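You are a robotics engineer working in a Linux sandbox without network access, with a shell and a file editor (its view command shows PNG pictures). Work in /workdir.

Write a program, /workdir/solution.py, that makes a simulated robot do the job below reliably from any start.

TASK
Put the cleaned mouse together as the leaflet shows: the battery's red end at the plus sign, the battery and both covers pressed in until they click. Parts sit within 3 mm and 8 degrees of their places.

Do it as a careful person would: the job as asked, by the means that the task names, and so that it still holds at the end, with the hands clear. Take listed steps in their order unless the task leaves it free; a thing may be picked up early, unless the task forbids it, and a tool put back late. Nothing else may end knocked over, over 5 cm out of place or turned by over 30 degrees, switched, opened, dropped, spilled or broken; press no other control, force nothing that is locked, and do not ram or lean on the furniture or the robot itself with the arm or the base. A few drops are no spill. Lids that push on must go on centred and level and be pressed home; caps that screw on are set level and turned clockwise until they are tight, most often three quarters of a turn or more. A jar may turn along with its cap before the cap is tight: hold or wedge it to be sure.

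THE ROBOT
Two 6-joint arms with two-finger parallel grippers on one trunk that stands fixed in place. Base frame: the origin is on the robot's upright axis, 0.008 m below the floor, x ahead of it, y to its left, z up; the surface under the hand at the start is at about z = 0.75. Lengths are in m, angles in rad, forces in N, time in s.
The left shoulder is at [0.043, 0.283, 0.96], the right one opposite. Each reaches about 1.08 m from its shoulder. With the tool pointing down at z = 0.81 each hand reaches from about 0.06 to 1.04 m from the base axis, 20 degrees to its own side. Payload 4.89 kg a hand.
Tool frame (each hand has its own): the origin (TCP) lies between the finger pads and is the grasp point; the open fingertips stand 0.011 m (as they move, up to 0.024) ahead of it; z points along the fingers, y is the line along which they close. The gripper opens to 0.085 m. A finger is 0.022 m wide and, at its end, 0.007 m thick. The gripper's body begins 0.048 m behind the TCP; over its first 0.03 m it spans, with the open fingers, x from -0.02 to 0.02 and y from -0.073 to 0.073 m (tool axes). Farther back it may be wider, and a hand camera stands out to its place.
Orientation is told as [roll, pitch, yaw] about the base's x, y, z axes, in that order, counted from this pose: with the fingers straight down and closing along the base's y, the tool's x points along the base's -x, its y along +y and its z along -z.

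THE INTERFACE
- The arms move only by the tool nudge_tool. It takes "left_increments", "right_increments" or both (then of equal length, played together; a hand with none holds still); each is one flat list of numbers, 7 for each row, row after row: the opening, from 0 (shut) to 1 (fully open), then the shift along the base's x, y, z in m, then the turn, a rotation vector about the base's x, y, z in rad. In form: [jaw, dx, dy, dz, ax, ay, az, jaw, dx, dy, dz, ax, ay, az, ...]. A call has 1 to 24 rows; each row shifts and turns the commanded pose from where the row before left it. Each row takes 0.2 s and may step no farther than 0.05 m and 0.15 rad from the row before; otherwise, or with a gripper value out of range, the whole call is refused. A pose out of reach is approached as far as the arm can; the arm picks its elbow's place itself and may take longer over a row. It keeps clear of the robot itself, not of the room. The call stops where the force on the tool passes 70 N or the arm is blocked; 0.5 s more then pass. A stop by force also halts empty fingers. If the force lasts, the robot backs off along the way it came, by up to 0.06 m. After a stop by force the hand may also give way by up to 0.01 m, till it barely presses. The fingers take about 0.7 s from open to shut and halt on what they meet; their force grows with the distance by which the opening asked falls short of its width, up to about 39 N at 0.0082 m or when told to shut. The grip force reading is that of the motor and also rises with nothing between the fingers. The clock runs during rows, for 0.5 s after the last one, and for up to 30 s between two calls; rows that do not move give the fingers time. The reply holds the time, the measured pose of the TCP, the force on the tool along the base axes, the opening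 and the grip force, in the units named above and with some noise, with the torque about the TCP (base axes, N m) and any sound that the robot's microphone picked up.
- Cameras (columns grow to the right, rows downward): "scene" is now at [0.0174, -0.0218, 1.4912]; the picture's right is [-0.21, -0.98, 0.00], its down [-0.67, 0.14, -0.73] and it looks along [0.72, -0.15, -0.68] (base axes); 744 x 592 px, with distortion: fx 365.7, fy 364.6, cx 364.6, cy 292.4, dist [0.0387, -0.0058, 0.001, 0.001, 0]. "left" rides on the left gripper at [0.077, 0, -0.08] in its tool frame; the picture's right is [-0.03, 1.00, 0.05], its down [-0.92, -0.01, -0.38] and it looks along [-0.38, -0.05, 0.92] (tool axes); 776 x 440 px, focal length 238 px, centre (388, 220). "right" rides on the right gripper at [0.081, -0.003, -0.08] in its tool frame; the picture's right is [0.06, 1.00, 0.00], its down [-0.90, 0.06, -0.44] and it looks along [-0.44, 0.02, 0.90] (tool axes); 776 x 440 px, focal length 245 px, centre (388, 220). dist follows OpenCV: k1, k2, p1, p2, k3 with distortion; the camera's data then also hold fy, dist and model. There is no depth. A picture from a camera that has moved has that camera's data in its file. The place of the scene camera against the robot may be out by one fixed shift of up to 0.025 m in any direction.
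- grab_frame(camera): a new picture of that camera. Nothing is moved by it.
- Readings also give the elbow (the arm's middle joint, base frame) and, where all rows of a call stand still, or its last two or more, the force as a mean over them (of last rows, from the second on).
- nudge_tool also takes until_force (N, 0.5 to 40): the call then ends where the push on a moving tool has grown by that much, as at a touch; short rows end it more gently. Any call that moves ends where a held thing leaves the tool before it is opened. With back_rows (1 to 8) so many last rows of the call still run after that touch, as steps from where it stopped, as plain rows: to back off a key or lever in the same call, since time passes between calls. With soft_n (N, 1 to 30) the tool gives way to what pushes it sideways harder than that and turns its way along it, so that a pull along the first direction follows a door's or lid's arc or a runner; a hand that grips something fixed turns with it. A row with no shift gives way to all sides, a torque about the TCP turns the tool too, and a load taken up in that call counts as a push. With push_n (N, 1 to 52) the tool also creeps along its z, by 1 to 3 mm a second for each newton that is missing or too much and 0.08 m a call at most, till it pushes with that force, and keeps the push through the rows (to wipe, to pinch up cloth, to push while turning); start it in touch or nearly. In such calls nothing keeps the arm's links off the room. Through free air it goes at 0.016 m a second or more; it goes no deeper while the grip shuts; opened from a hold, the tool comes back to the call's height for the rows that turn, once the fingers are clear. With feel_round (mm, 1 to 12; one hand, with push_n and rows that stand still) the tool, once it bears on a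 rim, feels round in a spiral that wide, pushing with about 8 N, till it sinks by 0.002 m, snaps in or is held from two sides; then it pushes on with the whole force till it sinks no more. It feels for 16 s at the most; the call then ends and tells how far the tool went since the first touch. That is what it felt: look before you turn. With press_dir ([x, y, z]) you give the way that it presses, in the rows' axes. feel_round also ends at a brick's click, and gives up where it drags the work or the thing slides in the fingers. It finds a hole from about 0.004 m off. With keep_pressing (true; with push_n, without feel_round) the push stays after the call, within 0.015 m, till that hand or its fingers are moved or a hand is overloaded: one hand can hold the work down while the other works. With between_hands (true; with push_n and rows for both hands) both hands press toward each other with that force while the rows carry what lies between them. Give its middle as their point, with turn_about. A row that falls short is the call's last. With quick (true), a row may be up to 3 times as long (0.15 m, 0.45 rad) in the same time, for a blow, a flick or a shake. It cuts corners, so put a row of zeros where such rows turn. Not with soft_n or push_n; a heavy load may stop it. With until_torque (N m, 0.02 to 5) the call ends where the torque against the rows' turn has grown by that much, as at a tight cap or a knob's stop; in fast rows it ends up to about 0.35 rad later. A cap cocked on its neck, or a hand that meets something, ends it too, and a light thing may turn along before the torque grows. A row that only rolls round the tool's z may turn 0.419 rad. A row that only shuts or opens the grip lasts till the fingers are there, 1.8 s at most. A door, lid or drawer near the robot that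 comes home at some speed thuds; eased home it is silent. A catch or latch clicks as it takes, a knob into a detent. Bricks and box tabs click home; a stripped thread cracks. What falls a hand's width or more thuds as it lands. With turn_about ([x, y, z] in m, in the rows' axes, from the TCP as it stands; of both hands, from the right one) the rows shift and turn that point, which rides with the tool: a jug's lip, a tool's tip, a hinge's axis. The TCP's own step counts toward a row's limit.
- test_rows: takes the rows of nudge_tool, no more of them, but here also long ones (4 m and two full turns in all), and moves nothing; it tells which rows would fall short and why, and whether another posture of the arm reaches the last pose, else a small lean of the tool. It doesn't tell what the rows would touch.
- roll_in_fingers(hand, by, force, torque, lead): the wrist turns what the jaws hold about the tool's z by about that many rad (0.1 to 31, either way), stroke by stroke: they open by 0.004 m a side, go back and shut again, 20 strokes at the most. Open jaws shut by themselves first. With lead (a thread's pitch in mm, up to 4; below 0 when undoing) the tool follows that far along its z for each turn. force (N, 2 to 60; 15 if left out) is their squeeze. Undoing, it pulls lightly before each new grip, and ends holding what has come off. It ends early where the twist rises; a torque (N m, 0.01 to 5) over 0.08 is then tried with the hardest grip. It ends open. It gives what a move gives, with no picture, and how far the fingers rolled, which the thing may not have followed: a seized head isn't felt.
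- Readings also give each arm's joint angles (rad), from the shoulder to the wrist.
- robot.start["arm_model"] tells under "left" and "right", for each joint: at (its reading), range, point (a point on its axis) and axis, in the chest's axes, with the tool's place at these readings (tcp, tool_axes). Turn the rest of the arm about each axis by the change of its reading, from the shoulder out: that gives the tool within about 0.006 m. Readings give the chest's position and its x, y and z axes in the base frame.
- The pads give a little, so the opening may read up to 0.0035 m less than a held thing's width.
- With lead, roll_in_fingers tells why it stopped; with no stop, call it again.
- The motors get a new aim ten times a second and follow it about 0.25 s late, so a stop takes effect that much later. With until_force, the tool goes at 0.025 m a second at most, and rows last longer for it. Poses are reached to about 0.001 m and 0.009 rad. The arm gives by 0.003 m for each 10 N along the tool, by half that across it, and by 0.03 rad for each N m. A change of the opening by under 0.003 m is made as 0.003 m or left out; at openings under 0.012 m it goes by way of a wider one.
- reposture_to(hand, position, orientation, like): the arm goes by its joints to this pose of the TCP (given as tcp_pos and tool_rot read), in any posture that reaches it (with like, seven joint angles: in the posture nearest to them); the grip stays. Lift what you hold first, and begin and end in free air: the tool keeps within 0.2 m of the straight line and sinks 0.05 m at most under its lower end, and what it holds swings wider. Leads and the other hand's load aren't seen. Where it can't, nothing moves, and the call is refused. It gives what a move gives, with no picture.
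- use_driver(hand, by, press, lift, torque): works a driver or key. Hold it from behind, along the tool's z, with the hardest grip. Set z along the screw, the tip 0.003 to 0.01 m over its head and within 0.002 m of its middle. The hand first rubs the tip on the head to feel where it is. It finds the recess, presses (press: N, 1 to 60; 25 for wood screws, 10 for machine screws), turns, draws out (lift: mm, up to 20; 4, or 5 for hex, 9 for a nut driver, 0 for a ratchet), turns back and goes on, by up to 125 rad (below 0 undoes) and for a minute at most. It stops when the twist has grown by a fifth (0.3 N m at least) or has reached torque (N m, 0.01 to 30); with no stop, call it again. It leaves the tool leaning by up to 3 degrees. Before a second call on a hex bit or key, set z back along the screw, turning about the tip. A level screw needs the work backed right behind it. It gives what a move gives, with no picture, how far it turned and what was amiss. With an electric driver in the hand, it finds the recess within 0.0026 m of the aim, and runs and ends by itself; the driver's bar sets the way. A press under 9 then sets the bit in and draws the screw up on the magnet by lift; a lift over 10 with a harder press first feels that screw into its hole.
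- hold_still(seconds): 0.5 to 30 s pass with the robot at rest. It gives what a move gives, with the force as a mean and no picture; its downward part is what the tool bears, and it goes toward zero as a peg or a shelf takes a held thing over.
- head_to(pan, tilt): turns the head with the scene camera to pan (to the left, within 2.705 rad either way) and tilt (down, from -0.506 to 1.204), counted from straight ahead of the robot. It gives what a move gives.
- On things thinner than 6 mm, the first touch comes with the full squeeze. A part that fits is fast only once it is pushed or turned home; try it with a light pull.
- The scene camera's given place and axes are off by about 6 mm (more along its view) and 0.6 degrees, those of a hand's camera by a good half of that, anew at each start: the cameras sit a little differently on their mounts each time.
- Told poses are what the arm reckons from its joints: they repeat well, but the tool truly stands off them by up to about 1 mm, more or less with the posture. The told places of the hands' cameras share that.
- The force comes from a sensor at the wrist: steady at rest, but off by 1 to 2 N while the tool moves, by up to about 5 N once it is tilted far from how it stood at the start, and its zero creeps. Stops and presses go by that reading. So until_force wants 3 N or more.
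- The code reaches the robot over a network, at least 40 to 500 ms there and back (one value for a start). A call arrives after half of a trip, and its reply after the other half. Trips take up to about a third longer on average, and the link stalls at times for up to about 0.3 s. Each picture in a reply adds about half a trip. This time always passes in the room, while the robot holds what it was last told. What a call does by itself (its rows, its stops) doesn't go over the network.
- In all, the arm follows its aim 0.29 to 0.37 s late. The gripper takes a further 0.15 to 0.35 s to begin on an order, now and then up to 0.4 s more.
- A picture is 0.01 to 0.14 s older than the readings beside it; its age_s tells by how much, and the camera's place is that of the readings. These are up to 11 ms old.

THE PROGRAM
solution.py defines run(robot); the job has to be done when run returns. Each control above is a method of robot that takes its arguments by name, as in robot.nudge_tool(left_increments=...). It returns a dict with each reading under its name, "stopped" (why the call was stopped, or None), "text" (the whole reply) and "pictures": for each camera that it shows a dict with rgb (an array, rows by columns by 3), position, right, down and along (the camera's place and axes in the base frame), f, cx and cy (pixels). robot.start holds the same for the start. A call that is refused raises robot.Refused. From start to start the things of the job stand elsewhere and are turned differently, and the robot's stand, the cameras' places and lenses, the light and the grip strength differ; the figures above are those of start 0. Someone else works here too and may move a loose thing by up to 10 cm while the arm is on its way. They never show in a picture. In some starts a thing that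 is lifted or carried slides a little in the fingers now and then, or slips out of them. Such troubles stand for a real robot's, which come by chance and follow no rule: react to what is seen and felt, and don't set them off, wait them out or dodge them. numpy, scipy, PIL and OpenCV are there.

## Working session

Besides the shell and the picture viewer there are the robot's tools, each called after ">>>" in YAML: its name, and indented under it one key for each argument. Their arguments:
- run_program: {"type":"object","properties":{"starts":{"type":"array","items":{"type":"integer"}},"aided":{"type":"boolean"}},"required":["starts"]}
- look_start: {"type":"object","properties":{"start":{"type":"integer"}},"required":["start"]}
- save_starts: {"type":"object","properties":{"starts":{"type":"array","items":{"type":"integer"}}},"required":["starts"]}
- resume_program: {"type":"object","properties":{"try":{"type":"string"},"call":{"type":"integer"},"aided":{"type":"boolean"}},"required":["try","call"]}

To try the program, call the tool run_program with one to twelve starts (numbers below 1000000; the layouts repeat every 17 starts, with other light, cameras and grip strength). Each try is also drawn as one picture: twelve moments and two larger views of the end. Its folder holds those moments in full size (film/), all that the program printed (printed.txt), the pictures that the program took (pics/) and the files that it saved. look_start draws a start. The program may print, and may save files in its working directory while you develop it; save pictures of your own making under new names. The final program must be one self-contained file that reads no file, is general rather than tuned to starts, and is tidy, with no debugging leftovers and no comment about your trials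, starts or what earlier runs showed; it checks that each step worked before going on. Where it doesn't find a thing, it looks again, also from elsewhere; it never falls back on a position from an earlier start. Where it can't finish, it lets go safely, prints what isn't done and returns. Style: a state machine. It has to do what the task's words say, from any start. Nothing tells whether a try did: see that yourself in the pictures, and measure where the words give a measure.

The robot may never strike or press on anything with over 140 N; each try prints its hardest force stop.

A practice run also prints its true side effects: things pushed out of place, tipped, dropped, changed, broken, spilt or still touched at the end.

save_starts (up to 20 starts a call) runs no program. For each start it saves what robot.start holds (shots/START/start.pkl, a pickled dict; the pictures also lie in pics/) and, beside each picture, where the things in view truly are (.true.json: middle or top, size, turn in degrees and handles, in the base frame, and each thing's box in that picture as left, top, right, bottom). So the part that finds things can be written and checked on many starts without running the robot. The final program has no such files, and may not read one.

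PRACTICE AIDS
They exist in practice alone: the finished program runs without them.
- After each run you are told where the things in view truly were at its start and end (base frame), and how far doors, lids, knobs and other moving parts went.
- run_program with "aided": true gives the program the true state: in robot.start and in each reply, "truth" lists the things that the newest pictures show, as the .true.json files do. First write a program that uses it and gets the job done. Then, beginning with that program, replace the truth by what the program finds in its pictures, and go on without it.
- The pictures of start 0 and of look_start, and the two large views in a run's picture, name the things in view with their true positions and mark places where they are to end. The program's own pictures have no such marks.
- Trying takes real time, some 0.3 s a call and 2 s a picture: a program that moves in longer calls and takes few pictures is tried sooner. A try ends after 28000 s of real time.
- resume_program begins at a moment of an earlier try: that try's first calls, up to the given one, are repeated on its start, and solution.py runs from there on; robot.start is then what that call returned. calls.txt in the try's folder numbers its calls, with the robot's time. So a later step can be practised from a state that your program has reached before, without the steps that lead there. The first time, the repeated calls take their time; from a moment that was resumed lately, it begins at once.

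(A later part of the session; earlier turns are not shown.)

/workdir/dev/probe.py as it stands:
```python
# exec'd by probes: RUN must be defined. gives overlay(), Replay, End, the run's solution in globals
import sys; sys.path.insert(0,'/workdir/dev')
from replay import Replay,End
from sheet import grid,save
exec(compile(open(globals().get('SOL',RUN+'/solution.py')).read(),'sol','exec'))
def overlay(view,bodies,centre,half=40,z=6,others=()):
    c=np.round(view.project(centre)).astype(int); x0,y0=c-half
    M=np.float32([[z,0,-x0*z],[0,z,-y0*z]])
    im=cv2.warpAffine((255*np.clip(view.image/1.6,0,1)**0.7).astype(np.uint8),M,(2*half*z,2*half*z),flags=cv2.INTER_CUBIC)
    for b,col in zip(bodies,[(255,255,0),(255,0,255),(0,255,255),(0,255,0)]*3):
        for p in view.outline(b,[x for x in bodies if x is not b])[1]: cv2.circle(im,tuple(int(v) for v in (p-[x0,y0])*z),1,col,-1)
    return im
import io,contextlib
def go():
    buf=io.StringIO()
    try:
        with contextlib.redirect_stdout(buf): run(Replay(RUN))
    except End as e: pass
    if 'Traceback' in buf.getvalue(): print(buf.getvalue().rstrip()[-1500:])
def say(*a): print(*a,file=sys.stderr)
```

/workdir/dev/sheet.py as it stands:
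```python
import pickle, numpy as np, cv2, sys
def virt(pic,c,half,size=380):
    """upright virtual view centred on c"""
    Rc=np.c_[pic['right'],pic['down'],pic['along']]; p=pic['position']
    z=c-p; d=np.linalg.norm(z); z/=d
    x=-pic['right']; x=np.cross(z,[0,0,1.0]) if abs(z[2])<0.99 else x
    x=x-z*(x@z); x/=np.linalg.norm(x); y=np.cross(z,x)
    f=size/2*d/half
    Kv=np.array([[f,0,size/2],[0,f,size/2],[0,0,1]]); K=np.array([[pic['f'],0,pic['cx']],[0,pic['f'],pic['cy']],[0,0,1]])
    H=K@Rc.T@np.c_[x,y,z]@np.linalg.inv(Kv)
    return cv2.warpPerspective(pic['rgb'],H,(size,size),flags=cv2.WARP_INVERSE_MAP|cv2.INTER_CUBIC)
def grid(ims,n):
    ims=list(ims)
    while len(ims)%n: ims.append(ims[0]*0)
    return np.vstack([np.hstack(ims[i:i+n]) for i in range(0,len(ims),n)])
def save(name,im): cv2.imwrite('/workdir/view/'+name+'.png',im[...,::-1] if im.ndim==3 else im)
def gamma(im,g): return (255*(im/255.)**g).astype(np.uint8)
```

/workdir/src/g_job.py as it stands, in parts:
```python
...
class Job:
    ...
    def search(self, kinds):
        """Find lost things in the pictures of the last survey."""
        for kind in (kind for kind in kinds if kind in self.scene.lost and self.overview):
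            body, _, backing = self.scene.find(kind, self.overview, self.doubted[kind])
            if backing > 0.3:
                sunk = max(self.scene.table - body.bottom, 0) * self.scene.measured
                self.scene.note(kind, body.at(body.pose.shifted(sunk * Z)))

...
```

>>> run_program:
  starts: [162,163,164,165,166,167,168,169,170,171,172,173]

```text
start 162: the program ran to its end; ended at 785 s after 420 calls; force stops 0; side effects: none; picture: runs/025_start162/film.png
truly, at the start (base frame, m): mouse base middle [0.775, 0.183, 0.756], turned -97.0 degrees; circuit board middle [0.569, 0.319, 0.758], turned -106.0 degrees; scroll wheel middle [0.877, 0.171, 0.759], turned -117.0 degrees; mouse receiver middle [0.908, 0.254, 0.759], turned -136.0 degrees; mouse battery middle [0.779, 0.259, 0.762], turned -104.0 degrees; button cover middle [0.904, -0.099, 0.762], turned -121.0 degrees; palm cover middle [0.793, -0.085, 0.762], turned -83.0 degrees; parts rest middle [0.676, 0.415, 0.756], turned -137.0 degrees
truly, at the end (base frame, m): mouse base middle [0.777, 0.184, 0.756], turned -97.0 degrees; circuit board middle [0.774, 0.155, 0.762], turned -97.0 degrees; scroll wheel middle [0.774, 0.151, 0.77], turned -97.0 degrees; button cover middle [0.774, 0.152, 0.772], turned -97.0 degrees; palm cover middle [0.78, 0.211, 0.773], turned -97.0 degrees; parts rest middle [0.676, 0.415, 0.756], turned -137.0 degrees

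start 163: the program ran to its end; ended at 904 s after 485 calls; force stops 0; side effects: none; picture: runs/025_start163/film.png
truly, at the start (base frame, m): mouse base middle [0.878, 0.016, 0.748], turned -40.0 degrees; circuit board middle [0.708, 0.196, 0.751], turned 176.0 degrees; scroll wheel middle [0.809, -0.128, 0.751], turned -63.0 degrees; mouse receiver middle [0.725, -0.087, 0.751], turned 142.0 degrees; mouse battery middle [0.845, 0.059, 0.76], turned 150.0 degrees; button cover middle [0.621, -0.228, 0.754], turned 132.0 degrees; palm cover middle [0.815, -0.349, 0.754], turned 174.0 degrees; parts rest middle [0.841, 0.208, 0.748], turned -71.0 degrees
truly, at the end (base frame, m): mouse base middle [0.731, -0.193, 0.748], turned -40.0 degrees; circuit board middle [0.754, -0.213, 0.754], turned -40.0 degrees; scroll wheel middle [0.757, -0.215, 0.762], turned -39.0 degrees; mouse battery middle [0.71, -0.18, 0.75], turned -40.0 degrees; button cover middle [0.756, -0.214, 0.764], turned -40.0 degrees; palm cover middle [0.711, -0.176, 0.765], turned -40.0 degrees

start 164: the program ran to its end; ended at 886 s after 459 calls; force stops 0; side effects: none; picture: runs/025_start164/film.png
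truly, at the start (base frame, m): mouse base middle [0.841, 0.262, 0.752], turned 157.0 degrees; circuit board middle [0.657, 0.258, 0.756], turned 69.0 degrees; scroll wheel middle [0.642, 0.317, 0.756], turned 86.0 degrees; mouse receiver middle [0.757, 0.613, 0.755], turned -133.0 degrees; mouse battery middle [0.85, 0.425, 0.752], turned -92.0 degrees; button cover middle [0.787, 0.152, 0.759], turned 36.0 degrees; palm cover middle [0.809, -0.008, 0.759], turned 77.0 degrees; parts rest middle [0.701, 0.466, 0.753], turned -131.0 degrees
truly, at the end (base frame, m): mouse base middle [0.845, 0.262, 0.752], turned 157.0 degrees; circuit board middle [0.816, 0.274, 0.759], turned 158.0 degrees; scroll wheel middle [0.813, 0.275, 0.767], turned -22.0 degrees; button cover middle [0.814, 0.275, 0.769], turned 156.0 degrees; palm cover middle [0.87, 0.251, 0.77], turned 157.0 degrees; parts rest middle [0.701, 0.466, 0.753], turned -131.0 degrees

start 165: the program ran to its end; ended at 1415 s after 627 calls; force stops 0; side effects: none; picture: runs/025_start165/film.png
truly, at the start (base frame, m): mouse base middle [0.898, 0.114, 0.74], turned -96.0 degrees; circuit board middle [0.882, 0.382, 0.743], turned -157.0 degrees; scroll wheel middle [0.883, 0.517, 0.743], turned 71.0 degrees; mouse receiver middle [0.803, 0.169, 0.742], turned 32.0 degrees; mouse battery middle [0.63, 0.336, 0.754], turned 103.0 degrees; button cover middle [0.697, 0.213, 0.745], turned 132.0 degrees; palm cover middle [0.726, -0.039, 0.746], turned -6.0 degrees; parts rest middle [0.636, 0.345, 0.74], turned -57.0 degrees
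truly, at the end (base frame, m): mouse base middle [0.735, 0.072, 0.74], turned -96.0 degrees; circuit board middle [0.732, 0.045, 0.746], turned -96.0 degrees; scroll wheel middle [0.732, 0.041, 0.753], turned 84.0 degrees; button cover middle [0.732, 0.042, 0.755], turned -96.0 degrees; palm cover middle [0.737, 0.097, 0.755], turned -96.0 degrees; parts rest middle [0.636, 0.345, 0.74], turned -57.0 degrees

start 166: the program ran to its end; ended at 915 s after 477 calls; force stops 0; side effects: none; picture: runs/025_start166/film.png
truly, at the start (base frame, m): mouse base middle [0.831, -0.323, 0.754], turned -115.0 degrees; circuit board middle [0.78, -0.411, 0.757], turned -20.0 degrees; scroll wheel middle [0.993, -0.042, 0.758], turned -5.0 degrees; mouse receiver middle [0.935, -0.259, 0.757], turned 79.0 degrees; mouse battery middle [0.831, -0.005, 0.77], turned 154.0 degrees; button cover middle [0.854, -0.504, 0.76], turned 60.0 degrees; palm cover middle [0.681, -0.422, 0.761], turned -131.0 degrees; parts rest middle [0.826, 0.001, 0.755], turned -106.0 degrees
truly, at the end (base frame, m): mouse base middle [0.831, -0.322, 0.754], turned -114.0 degrees; scroll wheel middle [0.818, -0.353, 0.768], turned 65.0 degrees; mouse battery middle [0.838, -0.298, 0.757], turned -113.0 degrees; button cover middle [0.819, -0.351, 0.77], turned -114.0 degrees; palm cover middle [0.842, -0.298, 0.771], turned -114.0 degrees

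start 167: the program ran to its end; ended at 827 s after 452 calls; force stops 0; side effects: none; picture: runs/025_start167/film.png
truly, at the start (base frame, m): mouse base middle [0.849, -0.157, 0.742], turned -73.0 degrees; circuit board middle [0.823, 0.126, 0.746], turned 85.0 degrees; scroll wheel middle [0.846, -0.031, 0.746], turned 44.0 degrees; mouse receiver middle [0.955, 0.271, 0.745], turned 13.0 degrees; mouse battery middle [1.017, 0.067, 0.742], turned -63.0 degrees; button cover middle [0.928, -0.51, 0.749], turned 8.0 degrees; palm cover middle [0.862, -0.281, 0.749], turned -42.0 degrees; parts rest middle [0.922, 0.128, 0.743], turned -97.0 degrees
truly, at the end (base frame, m): mouse base middle [0.849, -0.155, 0.742], turned -73.0 degrees; circuit board middle [0.858, -0.185, 0.749], turned -73.0 degrees; scroll wheel middle [0.859, -0.189, 0.757], turned -73.0 degrees; mouse receiver middle [0.858, -0.128, 0.748], turned -73.0 degrees; mouse battery middle [0.838, -0.133, 0.745], turned -73.0 degrees; button cover middle [0.859, -0.187, 0.759], turned -73.0 degrees; palm cover middle [0.842, -0.13, 0.759], turned -73.0 degrees

start 168: the program ran to its end; ended at 998 s after 557 calls; force stops 0; side effects: none; picture: runs/025_start168/film.png
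truly, at the start (base frame, m): mouse base middle [0.729, 0.046, 0.74], turned 83.0 degrees; circuit board middle [0.697, 0.187, 0.743], turned 33.0 degrees; scroll wheel middle [0.827, 0.056, 0.744], turned 89.0 degrees; mouse receiver middle [0.714, 0.385, 0.743], turned 107.0 degrees; mouse battery middle [0.929, 0.101, 0.74], turned 113.0 degrees; button cover middle [0.797, -0.075, 0.746], turned 80.0 degrees; palm cover middle [0.898, -0.165, 0.747], turned 94.0 degrees; parts rest middle [0.85, 0.318, 0.741], turned -110.0 degrees
truly, at the end (base frame, m): mouse base middle [0.73, 0.046, 0.74], turned 83.0 degrees; circuit board middle [0.733, 0.077, 0.747], turned 84.0 degrees; scroll wheel middle [0.734, 0.081, 0.755], turned -99.0 degrees; mouse receiver middle [0.71, 0.024, 0.746], turned 84.0 degrees; mouse battery middle [0.731, 0.02, 0.743], turned 83.0 degrees; button cover middle [0.734, 0.079, 0.757], turned 83.0 degrees; palm cover middle [0.727, 0.019, 0.758], turned 83.0 degrees

start 169: the program ran to its end; ended at 741 s after 384 calls; force stops 0; side effects: none; picture: runs/025_start169/film.png
truly, at the start (base frame, m): mouse base middle [0.725, -0.091, 0.759], turned 92.0 degrees; circuit board middle [0.972, 0.254, 0.762], turned 167.0 degrees; scroll wheel middle [0.875, -0.119, 0.763], turned -77.0 degrees; mouse receiver middle [0.727, 0.16, 0.762], turned 164.0 degrees; mouse battery middle [0.873, -0.026, 0.758], turned -102.0 degrees; button cover middle [0.685, -0.425, 0.765], turned -173.0 degrees; palm cover middle [0.793, -0.239, 0.766], turned -55.0 degrees
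truly, at the end (base frame, m): mouse base middle [0.725, -0.09, 0.759], turned 91.0 degrees; circuit board middle [0.725, -0.059, 0.765], turned 91.0 degrees; scroll wheel middle [0.724, -0.054, 0.774], turned 91.0 degrees; button cover middle [0.724, -0.056, 0.776], turned 91.0 degrees; palm cover middle [0.726, -0.118, 0.776], turned 91.0 degrees

start 170: the program ran to its end; ended at 2026 s after 861 calls; force stops 0; side effects: none; picture: runs/025_start170/film.png
truly, at the start (base frame, m): mouse base middle [0.816, -0.137, 0.757], turned 177.0 degrees; circuit board middle [0.758, 0.026, 0.76], turned -76.0 degrees; scroll wheel middle [0.942, -0.043, 0.76], turned -153.0 degrees; mouse receiver middle [0.761, -0.094, 0.76], turned -150.0 degrees; mouse battery middle [0.796, -0.053, 0.757], turned -36.0 degrees; button cover middle [0.856, -0.326, 0.763], turned -161.0 degrees; palm cover middle [0.675, -0.269, 0.763], turned 112.0 degrees; parts rest middle [0.814, 0.154, 0.757], turned -42.0 degrees
truly, at the end (base frame, m): mouse base middle [0.745, -0.09, 0.757], turned 177.0 degrees; circuit board middle [0.716, -0.089, 0.763], turned 177.0 degrees; scroll wheel middle [0.713, -0.089, 0.77], turned 177.0 degrees; mouse receiver middle [0.726, -0.072, 0.761], turned -83.0 degrees; mouse battery middle [0.768, -0.088, 0.759], turned 177.0 degrees; button cover middle [0.856, -0.326, 0.763], turned -161.0 degrees; palm cover middle [0.675, -0.269, 0.763], turned 112.0 degrees

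start 171: the program ran to its end; ended at 1054 s after 488 calls; force stops 0; side effects: none; picture: runs/025_start171/film.png
truly, at the start (base frame, m): mouse base middle [0.876, 0.162, 0.742], turned 31.0 degrees; circuit board middle [0.735, 0.556, 0.745], turned 137.0 degrees; scroll wheel middle [0.644, 0.385, 0.745], turned 14.0 degrees; mouse receiver middle [0.954, 0.447, 0.745], turned -9.0 degrees; mouse battery middle [0.785, 0.288, 0.741], turned 68.0 degrees; button cover middle [0.845, -0.105, 0.748], turned 109.0 degrees; palm cover middle [0.731, -0.083, 0.748], turned 162.0 degrees; parts rest middle [0.759, 0.391, 0.742], turned 74.0 degrees
truly, at the end (base frame, m): mouse base middle [0.879, 0.162, 0.742], turned 31.0 degrees; circuit board middle [0.905, 0.178, 0.748], turned 31.0 degrees; scroll wheel middle [0.909, 0.18, 0.756], turned 31.0 degrees; button cover middle [0.907, 0.179, 0.758], turned 31.0 degrees; palm cover middle [0.856, 0.149, 0.758], turned 31.0 degrees; parts rest middle [0.759, 0.391, 0.742], turned 74.0 degrees

start 172: the program ran to its end; ended at 742 s after 329 calls; force stops 0; side effects: none; picture: runs/025_start172/film.png
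truly, at the start (base frame, m): mouse base middle [0.859, -0.245, 0.752], turned -172.0 degrees; circuit board middle [0.933, 0.088, 0.756], turned 133.0 degrees; scroll wheel middle [0.88, -0.08, 0.756], turned -20.0 degrees; mouse receiver middle [0.745, -0.123, 0.755], turned -137.0 degrees; mouse battery middle [0.901, -0.152, 0.752], turned -57.0 degrees; button cover middle [0.923, -0.531, 0.759], turned -17.0 degrees; palm cover middle [0.757, -0.38, 0.759], turned -85.0 degrees; parts rest middle [0.831, 0.111, 0.753], turned -102.0 degrees
truly, at the end (base frame, m): mouse base middle [0.861, -0.245, 0.752], turned -172.0 degrees; circuit board middle [0.83, -0.248, 0.759], turned -172.0 degrees; scroll wheel middle [0.827, -0.249, 0.767], turned 8.0 degrees; button cover middle [0.829, -0.249, 0.769], turned -172.0 degrees; palm cover middle [0.887, -0.241, 0.769], turned -172.0 degrees

start 173: the program ran to its end; ended at 856 s after 482 calls; force stops 0; side effects: none; picture: runs/025_start173/film.png
truly, at the start (base frame, m): mouse base middle [0.74, 0.116, 0.745], turned 41.0 degrees; circuit board middle [0.743, 0.449, 0.763], turned -25.0 degrees; scroll wheel middle [0.859, 0.141, 0.749], turned -43.0 degrees; mouse receiver middle [0.894, 0.086, 0.748], turned -132.0 degrees; mouse battery middle [0.737, 0.307, 0.757], turned -123.0 degrees; button cover middle [0.774, -0.093, 0.752], turned -133.0 degrees; palm cover middle [0.982, -0.234, 0.752], turned 94.0 degrees; parts rest middle [0.748, 0.371, 0.746], turned -46.0 degrees
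truly, at the end (base frame, m): mouse base middle [0.741, 0.116, 0.745], turned 41.0 degrees; circuit board middle [0.765, 0.136, 0.752], turned 40.0 degrees; scroll wheel middle [0.769, 0.138, 0.76], turned -140.0 degrees; mouse receiver middle [0.711, 0.112, 0.752], turned -139.0 degrees; mouse battery middle [0.724, 0.095, 0.748], turned 41.0 degrees; button cover middle [0.767, 0.138, 0.763], turned 41.0 degrees; palm cover middle [0.72, 0.097, 0.763], turned 41.0 degrees; parts rest middle [0.748, 0.371, 0.746], turned -46.0 degrees
```

```bash
cd /workdir && python3 dev/brief.py 'runs/025*'
```

```text
025_start162  | base/L: SURVEY l CAL | bat/L: l a P a c DOWN | brd/L: SURVEY SURVEY l a P c* RECOVER(GONE) l a P a c I p k | whl/L: l a P c* RECOVER(GONE) l a P a c I p k | bat/L: ok | rcv/L: ok | BTN/R: l CAL l a P c I p(snap) | BTN/L: k | PLM/L: ok FIN DONE
025_start163  | base/L: SURVEY l CAL | bat/L: l a P a c* RECOVER(GONE) l | base/L: l a P c* RECOVER(GONE) l a P c DOWN | brd/R: l CAL | brd/L: l a P c RECOVER(GONE) l | brd/R: l a P c RECOVER(GONE) ok | whl/R: ok | bat/R: ok | rcv/R: ok | BTN/R: ok | PLM/R: l a P c I c DOWN ok FIN DONE
025_start164  | base/L: SURVEY l CAL | brd/L: l a P c* RECOVER(GONE) l a P a c I p k | whl/L: l a P c I a c I a c I a c I a c I p k | bat/L: ok | rcv/L: ok | BTN/L: l a P c* RECOVER(GONE) l a P a c DOWN ok | PLM/L: l a P c* RECOVER(GONE) l a P a c I p(snap) k FIN DONE
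025_start165  | base/L: SURVEY l CAL l a P(GONE) l a P c DOWN | brd/L: l a P c RECOVER(GONE) l p k | whl/L: l a P c RECOVER(GONE) l a P c RECOVER(GONE) ok | bat/L: l a P c RECOVER(GONE) ok | rcv/L: l a P c* RECOVER(GONE) l a P c DOWN l a P c DOWN ok | BTN/L: l a P c* RECOVER(GONE) l a P a c DOWN ok | PLM/L: l a P c* RECOVER(GONE) l | PLM/R: l CAL l a P c DOWN | PLM/L: l a P c I(mv) a c I a c I p(snap) k FIN DONE
025_start166  | base/L: SURVEY | base/R: l CAL | brd/R: ok | whl/R: l a P c RECOVER(GONE) l a P c DOWN ok | bat/R: l a P c* RECOVER(GONE) ok | rcv/R: ok | BTN/R: l a P c* RECOVER(GONE) l a l a P a c DOWN | brd/R: l p k | whl/R: l p k | BTN/R: ok | PLM/R: l a P c* RECOVER(GONE) l a P a c DOWN ok FIN DONE
025_start167  | base/L: SURVEY | base/R: l CAL | brd/R: l a P(mv) ok | whl/R: l a P c* RECOVER(GONE) l a P c I a c I a c I p k | bat/L: l CAL l a P c I p(snap) | bat/R: k | rcv/L: l a P c DOWN | rcv/R: ok | BTN/R: ok | PLM/R: l a P c* RECOVER(GONE) l a P a c I p(snap) k FIN DONE
025_start168  | base/L: SURVEY l CAL | brd/L: l a P c* RECOVER(GONE) l a P a c I p k | whl/L: l a P c* RECOVER(GONE) l a P c DOWN ok | bat/L: l a P c RECOVER(GONE) ok | rcv/L: l a P c* RECOVER(GONE) l a P c DOWN ok | BTN/L: l a P c* RECOVER(GONE) l a l a P a c DOWN | brd/L: l p k | whl/L: l p k | BTN/L: ok | PLM/R: l CAL l a P c RECOVER(GONE) ok FIN DONE
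025_start169  | base/L: SURVEY | base/R: l CAL | brd/L: l CAL l a P c* RECOVER(GONE) ok | whl/R: ok | bat/R: ok | rcv/R: ok | BTN/R: ok | PLM/R: l a P c* RECOVER(GONE) l a P a c I p(snap) k FIN DONE
025_start170  | base/L: SURVEY | base/R: l CAL | brd/R: l a P c* RECOVER(GONE) l a P a c I p k | whl/R: l a P c I a c I a c I a c I p k | bat/R: l a P c* RECOVER(GONE) l a P a c I p(snap) k | rcv/R: l a P c RECOVER(GONE) l | base/R: l a P c DOWN | rcv/R: l | rcv/L: l CAL l | base/L: l a P c DOWN | rcv/L: l | rcv/R: l | base/R: l a P c DOWN | rcv/R: l | rcv/L: l | base/L: l a P c DOWN | rcv/L: l | rcv/R: l | base/R: l a P c DOWN | rcv/R: l | rcv/L: l | base/L: l a P c DOWN | rcv/L: l | rcv/R: l | base/R: l a P c DOWN | rcv/R: l | rcv/L: l | base/L: l a P c DOWN | rcv/L: l | rcv/R: l | base/R: l a P c DOWN | rcv/R: l | rcv/L: l | base/L: l a P c DOWN | rcv/L: l | rcv/R: l | base/R: l a P c DOWN | rcv/R: l | rcv/L: l | base/L: l a P c DOWN | rcv/L: l | rcv/R: l | base/R: l a GIVEUP FIN  => Not done: receiver, button cover, palm cover not in place.
025_start171  | base/L: SURVEY l CAL | brd/L: ok | whl/L: l a P c* RECOVER(GONE) l a P c I a c I(mv) a c I a c I p k | bat/L: l a P c* RECOVER(GONE) ok | rcv/L: l a P c* RECOVER(GONE) l a P c DOWN l a P c DOWN ok | BTN/R: l CAL l a P c* RECOVER(GONE) l | BTN/L: ok | PLM/L: ok FIN DONE
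025_start172  | base/L: SURVEY | base/R: l CAL | brd/R: ok | whl/R: ok | bat/R: ok | rcv/R: ok | BTN/R: l a P c DOWN ok | PLM/R: l a P c* RECOVER(GONE) l a P a c I p(snap) k FIN DONE
025_start173  | base/L: SURVEY l CAL | brd/L: l a P c* RECOVER(GONE) l a P a c I p k | whl/L: ok | bat/L: l a P c* RECOVER(GONE) ok | rcv/L: ok | BTN/L: l a P c* RECOVER(GONE) l a l a P a c DOWN | whl/L: l p k | BTN/L: ok | PLM/R: l CAL l a P c* RECOVER(GONE) ok FIN DONE
```

```bash
cd /workdir && for s in 164 170; do echo == $s; awk '/^AIM scroll/{f=1} /^CHOOSE battery|LOCATE battery/{if(f)exit} f' runs/025_start$s/printed.txt | grep -vE "^(AIM|CARRY|INSERT)|find" | cut -c1-150; done
```

```text
== 164
    inspect circuit board sup 0.83 [-0.2  0.1  0.2] ang 0.4 seat 
PICK scroll wheel left #118 t=251
    load sup 0.91 d [-0.1  0.2 -0.3 -0.1 -0.   0.5] gap 6.5 
    plan scroll wheel left cost 0.6 SEAT w 7.2 open 6.5 tilt 2/0 tip [0.2 0.2 3.7] goal [809. 275. 768.] 0.0s
    load sup 0.65 d [-0.   0.2 -0.1  0.   0.   0.2] gap 6.5 
    still base n 391 sup 0.84 [0.2  0.02 0.  ]
      #134 [808.2 273.7 798.9] F [-0.2 -0.4  0.6] gap 6.5 stopped in row 10 (left hand): the force on the tool changed | 
    height 3.3
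    load sup 0.66 d [ 0.   0.   0.   0.1  0.  -0.3] gap 6.5 
    inspect circuit board sup 0.85 [0.  0.1 0.3] ang 0.5 seat 
    plan scroll wheel left cost 0.7 SEAT w 7.2 open 6.5 tilt 0/0 tip [0.2 0.5 3.6] goal [809. 275. 768.] 0.0s
    load sup 0.92 d [ 0.  -0.2 -0.  -0.   0.  -0.4] gap 5.9 
    still base n 396 sup 0.84 [0.44 0.04 0.  ]
      #149 [808.8 273.3 799.5] F [-0.3 -0.2 -0.3] gap 5.9 stopped in row 9 (left hand): the force on the tool changed  | 
    height 4.0
    load sup 0.86 d [ 0.  -0.1  0.1  0.   0.  -0.4] gap 5.9 
    inspect circuit board sup 0.83 [-0.1  0.2  0.3] ang 0.5 seat 
    plan scroll wheel left cost 0.6 SEAT w 7.2 open 5.9 tilt 0/0 tip [0.1 0.2 3.7] goal [810. 275. 768.] 0.0s
    load sup 0.86 d [ 0.  0. -0.  0.  0.  0.] gap 5.9 
    still base n 384 sup 0.81 [-0.08 -0.19 -0.  ]
      #162 [809.9 275.4 798.7] F [0.5 0.  0.3] gap 5.9 stopped in row 10 (left hand): the force on the tool changed | 
    height 3.2
    load sup 0.85 d [ 0.  -0.2  0.1  0.   0.  -0.2] gap 5.9 
    inspect circuit board sup 0.83 [-0.1  0.2  0.4] ang 0.6 seat 
    plan scroll wheel left cost 0.6 SEAT w 7.2 open 5.9 tilt 0/0 tip [0.1 0.1 3.7] goal [809. 275. 768.] 0.0s
    load sup 0.82 d [ 0.   0.1 -0.  -0.   0.   0.1] gap 5.9 
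    still base n 399 sup 0.84 [0.29 0.01 0.  ]
      #175 [810.7 273.8 798.9] F [-0.1  0.1  1. ] gap 5.9 stopped in row 9 (left hand): the force on the tool changed  | 
    height 3.4
    load sup 0.83 d [ 0.  -0.1  0.   0.   0.  -0.2] gap 5.9 
    inspect circuit board sup 0.78 [-0.1  0.1  0.4] ang 0.7 seat 
    plan scroll wheel left cost 0.6 SEAT w 7.2 open 5.9 tilt 0/1 tip [0.1 0.1 3.7] goal [810. 275. 768.] 0.0s
    load sup 0.86 d [ 0.   0.  -0.  -0.1  0.  -0.1] gap 5.9 
    still base n 404 sup 0.84 [-0.1   0.02 -0.  ]
      #188 [808.5 275.1 795.5] F [0.8 0.3 0.7] gap 5.9 stopped in row 14 (left hand): the force on the tool changed | 
    height -0.2
PRESS scroll wheel left #190 t=369
CHECK scroll wheel left #190 t=369
    inspect circuit board sup 0.78 [0.1 0.2 0.2] ang 0.2 seat 
    inspect scroll wheel sup 0.80 [ 0.4 -0.2  0.1] ang 0.8 seat 
CHOOSE scroll wheel left #196 t=378
    plan battery left cost 0.3 SEAT w 14.5 open 34.5 tilt 3/0 tip [ 0.   0.  -4.1] goal [867. 255. 756.] 0.3s
== 170
    inspect circuit board sup 0.84 [0.1 0.1 0.1] ang 0.5 seat 
PICK scroll wheel right #122 t=252
    load sup 0.90 d [ 0.   0.2  0.2  0.1 -0.   0.4] gap 5.5 
    plan scroll wheel right cost 0.2 SEAT w 6.6 open 5.5 tilt 19/0 tip [-0.4  0.2  3.8] goal [ 784. -136.  769.] 0.0s
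    load sup 0.79 d [0.  0.1 0.3 0.1 0.  0.3] gap 5.5 
    still base n 360 sup 0.88 [-0.03  0.18 -0.  ]
      #138 [ 784.  -136.5  799.9] F [0.2 0.3 1.2] gap 5.5 stopped in row 10 (right hand): the force on the tool change | 
    height 2.5
    load sup 0.77 d [ 0.  -0.1  0.1 -0.   0.  -0.3] gap 5.5 
    inspect circuit board sup 0.85 [0.2 0.1 0.3] ang 0.7 seat 
    plan scroll wheel right cost 0.1 SEAT w 6.6 open 5.5 tilt 0/0 tip [-0.5  0.2  4.3] goal [ 783. -136.  769.] 0.0s
    load sup 0.67 d [ 0.  -0.1  0.1  0.1  0.  -0.2] gap 5.5 
    still base n 363 sup 0.87 [ 0.02 -0.12 -0.  ]
      #151 [ 784.  -136.6  800.2] F [ 0.3 -0.2  0.8] gap 5.5 stopped in row 11 (right hand): the force on the tool change | 
    height 2.7
    load sup 0.78 d [-0.  -0.1 -0.1  0.   0.  -0.1] gap 5.5 
    inspect circuit board sup 0.82 [0.1 0.1 0.3] ang 1.0 seat 
    plan scroll wheel right cost 0.1 SEAT w 6.6 open 5.5 tilt 0/0 tip [-0.5  0.   4.3] goal [ 784. -136.  769.] 0.0s
    load sup 0.75 d [ 0.  -0.   0.   0.1  0.   0.1] gap 5.5 
    still base n 366 sup 0.89 [ 0.23 -0.03 -0.  ]
      #164 [ 784.  -135.1  800.2] F [ 0.4 -0.2  0.4] gap 5.5 stopped in row 11 (right hand): the force on the tool change | 
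    height 2.7
    load sup 0.78 d [ 0. -0.  0.  0.  0.  0.] gap 5.5 
    inspect circuit board sup 0.81 [0.3 0.1 0.3] ang 0.9 seat 
    plan scroll wheel right cost 0.0 SEAT w 6.6 open 5.5 tilt 0/0 tip [-0.5 -0.   4.4] goal [ 783. -136.  769.] 0.0s
    load sup 0.71 d [ 0.  -0.1  0.   0.1  0.  -0.1] gap 5.5 
    still base n 365 sup 0.89 [ 0.28 -0.02 -0.  ]
      #177 [ 785.  -135.9  797.1] F [ 0.2 -0.3  0.7] gap 5.5 stopped in row 14 (right hand): the force on the tool change | 
    height -0.6
PRESS scroll wheel right #179 t=341
CHECK scroll wheel right #179 t=341
    inspect circuit board sup 0.83 [-0.2 -0.   0.1] ang 0.5 seat 
    inspect scroll wheel sup 0.79 [0.2 0.  0.3] ang 0.6 seat 
CHOOSE scroll wheel right #185 t=349
    plan battery right cost 0.8 SEAT w 13.2 open 33.2 tilt 1/0 tip [ 0.   0.  -3.8] goal [ 840. -134.  758.] 1.0s
```

```bash
cd /workdir && cat > dev/misses.py <<'E'
import glob,re,sys,collections
tot=collections.Counter()
for f in sorted(sum((glob.glob(a+'/printed.txt') for a in sys.argv[1:]),[])):
    st=None; seq=[]; out=[]
    for l in open(f):
        m=re.match(r'([A-Z_]+) (.*) (left|right) #',l)
        if m:
            if m[1] in('PICK','FINISH'):
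                if seq: out.append((k,seq,insp))
                seq=[]; insp=''
            st=m
        elif st and st[1]=='INSERT' and 'height' in l: seq.append(float(l.split()[1])); k=st[2]
        elif st and st[1]=='CHECK' and seq and 'inspect '+k in l and not insp: insp=re.search(r'\[.*?\]',l)[0]
    for k,s,i in out:
        tot[k]+=1
        if len(s)>1: print(f[5:17],k,s,i)
print(tot)
E
python3 dev/misses.py 'runs/01[4-8]*' 'runs/02*'
```

```text
014_start15/ receiver [5.4, 4.0, -0.1] 
014_start16/ receiver [4.8, -1.6] 
021_start139 scroll wheel [3.0, 3.0, 2.6, -0.7] [-0.4 -0.5  0.3]
021_start140 circuit board [13.4, 9.5, 13.7, 12.9, 13.0] 
021_start140 circuit board [11.8, 2.9, 9.3, 10.1, 12.2] 
021_start140 circuit board [10.6, 1.0] [-0.1  0.1  0.4]
021_start140 scroll wheel [12.2, 0.2] [ 0.  -0.7  0.6]
021_start142 palm cover [4.6, 1.2] [-0.   0.1 -0.2]
025_start164 scroll wheel [3.3, 4.0, 3.2, 3.4, -0.2] [ 0.4 -0.2  0.1]
025_start165 palm cover [4.2, 2.1] [ 0.2 -0.1  0.1]
025_start167 scroll wheel [2.9, 3.4, 0.2] [ 0.1 -0.3 -0. ]
025_start170 scroll wheel [2.5, 2.7, 2.7, -0.6] [0.2 0.  0.3]
025_start171 scroll wheel [3.2, 3.4, 0.1] [-0.2 -0.1  0.1]
Counter({'circuit board': 95, 'battery': 91, 'scroll wheel': 90, 'receiver': 87, 'button cover': 86, 'palm cover': 85})
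```

```bash
cd /workdir && for s in 167 171; do echo == $s; awk '/FORCED DROP/{g=1} /^AIM scroll/{if(g)f=1} /^CHOOSE battery|LOCATE battery/{if(f)exit} f' runs/025_start$s/printed.txt | grep -vE "^(AIM|CARRY|INSERT)|find" | cut -c1-130; done; grep -h "mount" runs/025_start1{64,67,70,71}/printed.txt runs/021_start139/printed.txt; echo; grep -h "mount" runs/025_start1{62,63,65,66,68}/printed.txt
```

```text
== 167
    inspect circuit board sup 0.83 [-0.1  0.   0.1] ang 0.0 seat 
PICK scroll wheel right #151 t=323
    load sup 0.73 d [ 0.1  0.1 -0.1  0.  -0.3  0.1] gap 22.3 
    plan scroll wheel right cost 4.0 SEAT w 22.4 open 22.3 tilt 17/38 tip [-0.4  3.3 -4.1] goal [ 859. -189.  756.] 0.0s
    load sup 0.68 d [ 0.   0.  -0.2  0.  -0.4  0. ] gap 22.3 
    still base n 553 sup 0.78 [-0.08 -0.17 -0.03]
      #167 [ 848.6 -194.4  773.9] F [ 1.2 -1.   0.4] gap 22.3 stopped in row 11 (right hand): the force on the tool change | 
    height 2.9
    load sup 0.70 d [ 0.  -0.   0.1 -0.  -0.3 -0.3] gap 22.3 
    inspect circuit board sup 0.81 [-0.2 -0.2  0. ] ang 0.2 seat 
    plan scroll wheel right cost 4.0 SEAT w 22.4 open 22.3 tilt 14/38 tip [-0.4  3.3 -4.1] goal [ 859. -189.  756.] 0.0s
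    load sup 0.66 d [ 0.  -0.  -0.2 -0.  -0.3 -0.1] gap 22.3 
    still base n 554 sup 0.80 [ 0.    0.2  -0.03]
      #180 [ 850.2 -194.7  774.1] F [ 1.3 -1.   0.9] gap 22.3 stopped in row 11 (right hand): the force on the tool change | 
    height 3.4
    load sup 0.69 d [ 0.  -0.   0.1 -0.  -0.3 -0.1] gap 22.3 
    inspect circuit board sup 0.83 [ 0.3 -0.1  0. ] ang 0.5 seat 
    plan scroll wheel right cost 4.0 SEAT w 22.4 open 22.3 tilt 15/38 tip [-0.4  3.5 -4.1] goal [ 859. -190.  756.] 0.0s
    load sup 0.67 d [ 0.   0.  -0.2 -0.  -0.4 -0.1] gap 22.3 
    still base n 556 sup 0.81 [ 0.02 -0.06 -0.02]
      #193 [ 848.1 -195.3  770.9] F [ 0.6 -1.5  1.1] gap 22.3 stopped in row 13 (right hand): the force on the tool change | 
    height 0.2
PRESS scroll wheel right #195 t=386
CHECK scroll wheel right #195 t=386
    inspect circuit board sup 0.83 [ 0.5 -0.1 -0.1] ang 0.4 seat 
    inspect scroll wheel sup 0.85 [ 0.1 -0.3 -0. ] ang 1.3 seat 
CHOOSE scroll wheel right #201 t=393
    plan battery left cost 10.6 SEAT w 14.2 open 34.2 tilt 41/45 tip [8.2 0.  2.4] goal [ 837. -133.  744.] 0.6s
== 171
    inspect circuit board sup 0.65 [-0.1 -0.1  0.2] ang 0.1 seat 
PICK scroll wheel left #118 t=267
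    load sup 0.74 d [ 0.  -0.1  0.6 -0.  -0.2 -0.2] gap 22.1 
    plan scroll wheel left cost 4.1 SEAT w 22.2 open 22.1 tilt 17/38 tip [-0.3 -2.7 -3.2] goal [906. 178. 756.] 0.0s
    load sup 0.79 d [-0.1 -0.1 -0.3  0.  -0.6  0.1] gap 22.1 
    still base n 535 sup 0.82 [ 0.22 -0.61  0.  ]
      #135 [901.2 190.2 774.5] F [-0.9 -0.3  0.7] gap 22.1 stopped in row 10 (left hand): the force on the tool changed | 
    height 3.2
    load sup 0.78 d [-0.  -0.   0.   0.  -0.4  0.2] gap 22.1 
    inspect circuit board sup 0.82 [-0.1 -0.   0.3] ang 0.4 seat 
    plan scroll wheel left cost 4.1 SEAT w 22.2 open 22.1 tilt 0/38 tip [-0.2 -2.8 -3.5] goal [906. 179. 756.] 0.0s
    load sup 0.76 d [-0.  -0.   0.1  0.  -0.7  0. ] gap 22.1 
    MOVED base n 552 sup 0.81 [ 0.18 -1.05  0.03]
    inspect circuit board sup 0.80 [-0.1 -0.   0.3] ang 0.4 seat 
    plan scroll wheel left cost 4.1 SEAT w 22.2 open 22.1 tilt 0/38 tip [-0.2 -2.8 -3.5] goal [906. 179. 756.] 0.0s
    load sup 0.75 d [-0.  -0.   0.1 -0.  -0.7 -0.1] gap 22.1 
    still base n 539 sup 0.81 [ 0.12 -0.88  0.01]
      #157 [901.2 190.7 774.6] F [ 0.1 -0.6  0.4] gap 22.1 stopped in row 10 (left hand): the force on the tool changed | 
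    height 3.4
    load sup 0.78 d [-0.   0.   0.1 -0.  -0.6 -0.2] gap 22.1 
    inspect circuit board sup 0.80 [ 0.1 -0.   0.2] ang 0.4 seat 
    plan scroll wheel left cost 4.1 SEAT w 22.2 open 22.1 tilt 0/38 tip [-0.2 -2.6 -3.4] goal [906. 179. 756.] 0.0s
    load sup 0.77 d [-0.   0.   0.   0.  -1.   0.1] gap 22.1 
    still base n 565 sup 0.80 [ 0.14 -0.68  0.01]
      #170 [902.5 189.7 771.4] F [-0.9 -0.7  0.9] gap 22.1 stopped in row 14 (left hand): the force on the tool changed | 
    height 0.1
PRESS scroll wheel left #172 t=372
CHECK scroll wheel left #172 t=372
    inspect circuit board sup 0.79 [ 0.1 -0.   0.3] ang 0.1 seat 
    inspect scroll wheel sup 0.85 [-0.2 -0.1  0.1] ang 0.2 seat 
CHOOSE scroll wheel left #178 t=381
    plan battery left cost 7.2 REST w 50.4 open 70.4 tilt 3/0 tip [ 0. -0. -5.] goal [730. 210. 741.] 3.2s
    mount [ 0.1  0.1  1.6  2.3 -1.2 -2. ] scale 1.0349 table 0.7455 
    mount [-0.2 -1.8 -1.5  1.8 -2.6  1. ] scale 1.0166 table 0.7346 
    mount [-1.4  4.3 -1.2 -1.6 -2.4 -2.3] scale 1.0166 table 0.7346 
    mount [  3.9  -0.1 -10.7   2.   -5.9   2.3] scale 0.9419 table 0.7492 
    mount [ 0.1  5.  -6.2 -1.8 -2.1  6.4] scale 0.9419 table 0.7492 
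    mount [-0.8 -2.2  5.1  5.2  1.  -1. ] scale 1.0083 table 0.7344 
    mount [ 0.   4.  -2.7 -1.3 -4.1 -5.8] scale 1.0083 table 0.7344 
    mount [-0.3 -4.5 -3.  -5.4 -3.7  3.8] scale 1.0653 table 0.7372 
    mount [ 0.4 -2.2 -1.1 -0.7  0.2  1.3] scale 1.0653 table 0.7372 

    mount [-1.3  2.6  0.5 -5.4 -5.4  5.7] scale 1.0057 table 0.7483 
    mount [-2.2  2.7 -0.9 -2.2  2.7  4.9] scale 1.0057 table 0.7483 
    mount [ 0.8 -2.3  2.5 -3.  -3.7 -7.6] scale 1.0044 table 0.7407 
    mount [ 1.7 -2.1  2.2  3.2 -6.8 -4.6] scale 1.0044 table 0.7407 
    mount [-2.4  1.3  1.4 -6.5 -0.8  1.5] scale 0.9452 table 0.7326 
    mount [ 0.7 -1.6 -3.3  0.3  2.6 -3.4] scale 0.9452 table 0.7326 
    mount [ 3.7  2.1 -3.9 -2.3 -2.8  0.6] scale 0.9901 table 0.7468 
    mount [ 2.2 -2.1 -3.2 -4.2 -5.5  1.8] scale 1.0453 table 0.7322 
    mount [-4.   1.2  8.  -2.5  1.4  4. ] scale 1.0453 table 0.7322 
```

```bash
cd /workdir && grep -n -E "receiver" runs/025_start170/printed.txt | cut -c1-150 | sed -n 1,40p; cat dev/around.py | head -20; cat dev/pics.py | head -20
```

```text
15:    find receiver [761. -94. 758.] tilt 1 n 4 sup 0.88  3.3s
34:    find receiver [761. -94. 759.] tilt 0 n 3 sup 0.76  5.1s
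117:    find receiver [761. -94. 759.] tilt 1 n 3 sup 0.75  2.9s
133:    find receiver [761. -94. 758.] tilt 1 n 3 sup 0.90  5.4s
163:    plan receiver right cost 0.1 SEAT w 6.0 open 26.0 tilt 1/0 tip [ 0.  0. 12.] goal [ 836. -155.  752.] 0.5s
164:LOCATE receiver right #262 t=523
165:    find receiver [761. -94. 759.] tilt 1 n 3 sup 0.88  4.3s
167:CHOOSE receiver right #268 t=533
168:    plan receiver right cost 0.3 SEAT w 6.0 open 26.0 tilt 1/0 tip [ 0.  0. 12.] goal [ 836. -154.  752.] 0.4s
169:AIM receiver right #268 t=533
174:PICK receiver right #274 t=546
176:CARRY receiver right #280 t=558
178:RECOVER receiver right #281 t=560
180:LOCATE receiver right #282 t=562
181:    find receiver [ 836. -140.  759.] tilt 130 n 3 sup 0.38  4.4s
182:    find receiver [ 796. -119.  760.] tilt 87 n 3 sup 0.82  6.2s
183:    find receiver [1061.  -38.  760.] tilt 39 n 2 sup 0.45  4.6s
184:    find receiver [1068.  -15.  769.] tilt 27 n 3 sup 0.49  2.6s
185:    find receiver [ 796. -119.  760.] tilt 86 n 3 sup 0.78  3.6s
187:CHOOSE receiver right #312 t=621
188:    plan receiver none 3.5s
192:    find receiver [ 795. -119.  760.] tilt 89 n 3 sup 0.80  4.5s
194:    plan receiver none 3.6s
205:    plan receiver right cost 37.0 REST w 13.4 open 19.4 tilt 35/0 tip [ 0.  -0.2 16. ] goal [709. -79. 752.] 1.0s
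206:LOCATE receiver right #331 t=675
207:    find receiver [1044. -184.  759.] tilt 26 n 1 sup 0.55  4.3s
208:    find receiver [746.  31. 757.] tilt 146 n 3 sup 0.81  4.6s
209:    find receiver [741.  33. 760.] tilt 89 n 3 sup 0.74  3.9s
211:CHOOSE receiver right #349 t=706
212:    plan receiver none 4.9s
213:LOCATE receiver left #350 t=721
214:    find receiver [739.  34. 752.] tilt 90 n 3 sup 0.54  4.6s
215:CALIBRATE receiver left #357 t=731
217:CHOOSE receiver left #375 t=774
218:    plan receiver none 5.6s
219:LOCATE receiver left #375 t=774
220:    find receiver [741.  34. 760.] tilt 89 n 3 sup 0.83  5.0s
223:CHOOSE receiver left #381 t=789
224:    plan receiver none 4.6s
229:    find receiver [741.  34. 761.] tilt 88 n 3 sup 0.74  4.9s
# around.py RUN name x,y,z half cols calls...   virtual views centred on a point
import sys; sys.path.insert(0,'/workdir/dev')
from pics import *
from sheet import virt,gamma
_,L,P=load(sys.argv[1]); c=np.array(list(map(float,sys.argv[3].split(',')))); ims=[]
for a in sys.argv[6:]:
    j,im,r=after(P,int(a)); p=dict(list(r['pictures'].values())[0],rgb=im); p['position']=np.array(p['position']); p['right']=np.array(p['right'])
    im=gamma(virt(p,c,float(sys.argv[4]),320),0.7); cv2.putText(im,str(j),(5,18),0,0.6,(255,255,0),2); ims.append(im)
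save(sys.argv[2],grid(ims,int(sys.argv[5])))
import sys,pickle,glob,cv2,numpy as np
sys.path.insert(0,'/workdir/dev')
from sheet import grid,save
def load(d):
    start,L=pickle.load(open(d+'/log.pkl','rb'))
    F=sorted((f for f in glob.glob(d+'/pics/*.png') if '/000_' not in f),key=lambda f:int(f.split('/')[-1].split('_')[0]))
    P={}
    for i,(n,k,r) in enumerate(L):
        if n=='grab_frame': P[i+1]=(F.pop(0),r)
    return start,L,P
def after(P,i): 
    j=min(k for k in P if k>=i); return j,cv2.imread(P[j][0])[...,::-1].copy(),P[j][1]
if __name__=='__main__':
    # pics.py RUN name x0,y0,x1,y1,zoom,cols calls...
    _,L,P=load(sys.argv[1]); x0,y0,x1,y1,z,c=map(float,sys.argv[3].split(',')); ims=[]
    for a in sys.argv[4:]:
        j,im,r=after(P,int(a)); im=cv2.resize(im[int(y0):int(y1),int(x0):int(x1)],None,fx=z,fy=z,interpolation=cv2.INTER_CUBIC); cv2.putText(im,str(j),(5,18),0,0.6,(255,255,0),2); ims.append(im)
    save(sys.argv[2],grid(ims,int(c)))
```

```bash
cd /workdir && python3 dev/around.py runs/025_start170 rc170 0.741,0.034,0.760 0.04 3 376 378 380; sed -n 176,180p runs/025_start170/printed.txt | cut -c1-200; ls view | grep rc170
```

```text
CARRY receiver right #280 t=558
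      #281 [ 823.5 -150.1  832.8] F [-0.4 -0.4 -0.7] gap 0.0 stopped in row 8 (right hand): the held thing left the tool; | 
RECOVER receiver right #281 t=560
    load GONE
LOCATE receiver right #282 t=562
rc170.png
```

View /workdir/view/rc170.png

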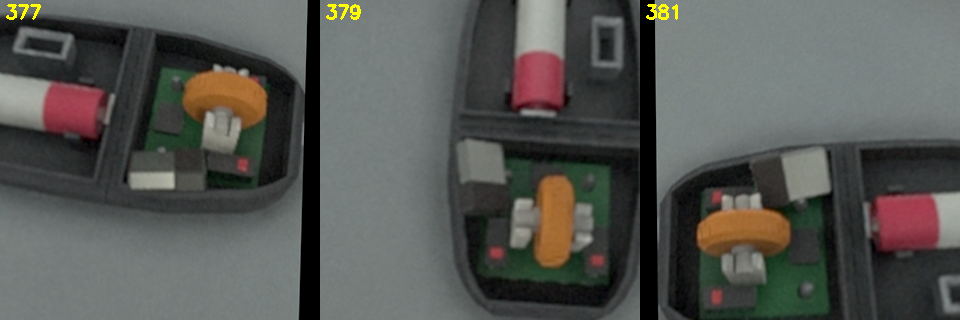

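```bash
cd /workdir && cat dev/vlog.py; sed -n 219,224p runs/025_start170/printed.txt | cut -c1-150; python3 -c "import mujoco" 2>&1 | tail -1
```

```text
# exec me: Views from a dev run's log with the CURRENT solution.  R=Run('runs/014_start9'); R.views(310,312); R.scene()
SOL='/workdir/solution.py'; RUN=''
exec(open('/workdir/dev/probe.py').read())
import pics as _pics
class Run:
    def __init__(s,d):
        s.d=d='/workdir/'+d; s.start,s.L,s.P=_pics.load(d); s.H={}; s.txt=txt=open(d+'/printed.txt').read()
        for h in ('left','right'):
            H=s.H[h]=Hand.__new__(Hand); H.name=h; H.clicks=0; H.load=None; H.tints=[]; H.mount_error=Pose(); H.calibrated=False; M=[]
            for i,(f,r) in s.P.items():
                if h in r['pictures']: H.note(s.before(i)); M.append(H.pose.inverse()@camera_pose(r['pictures'][h]))
            H.mount=M[0].stepped(np.median([M[0].step_to(m) for m in M],0))
            for m in re.finditer(r'CALIBRATE .* %s #.*\n(?:      .*\n)*    mount \[(.*?)\] scale (\S+) table (\S+)'%h,txt):
                H.mount_error=Pose().stepped(np.array(m[1].split(),float)*MM); H.calibrated=True; s.scale,s.table=float(m[2]),float(m[3])
            s.views(*[i for i in s.P if h in s.P[i][1]['pictures']][:4])
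    def before(s,i): return next((r for n,k,r in s.L[:i][::-1] if n!='grab_frame' and r),s.start)
    def views(s,*calls):
        out=[]
        for c in calls:
            j,im,r=_pics.after(s.P,c); (h,p),=r['pictures'].items(); s.H[h].note(s.before(j)); v=View(s.H[h],dict(p,rgb=im)); v.truth={t['name']:t for t in r.get('truth',[])}; v.call=j; out.append(v)
        return out
    def next(s,c,n=3): return s.views(*sorted(k for k in s.P if k>=c)[:n])
    def scene(s):
        sc=Scene(); sc.table,sc.scale,sc.measured=s.table,s.scale,True; return sc
def likeim(view,colour,centre,half=40,z=6):
    x0,y0=np.round(view.project(centre)).astype(int)-half
    return cv2.cvtColor(cv2.warpAffine((127+127*view.likeness(colour)).astype(np.uint8),np.float32([[z,0,-x0*z],[0,z,-y0*z]]),(2*half*z,2*half*z)),cv2.COLOR_GRAY2RGB)
LOCATE receiver left #375 t=774
    find receiver [741.  34. 760.] tilt 89 n 3 sup 0.83  5.0s
    find parts rest [814. 155. 756.] tilt 1 n 3 sup 0.91  0.4s
    find base [760.  15. 764.] tilt 0 n 3 sup 0.77  1.2s
CHOOSE receiver left #381 t=789
    plan receiver none 4.6s
```

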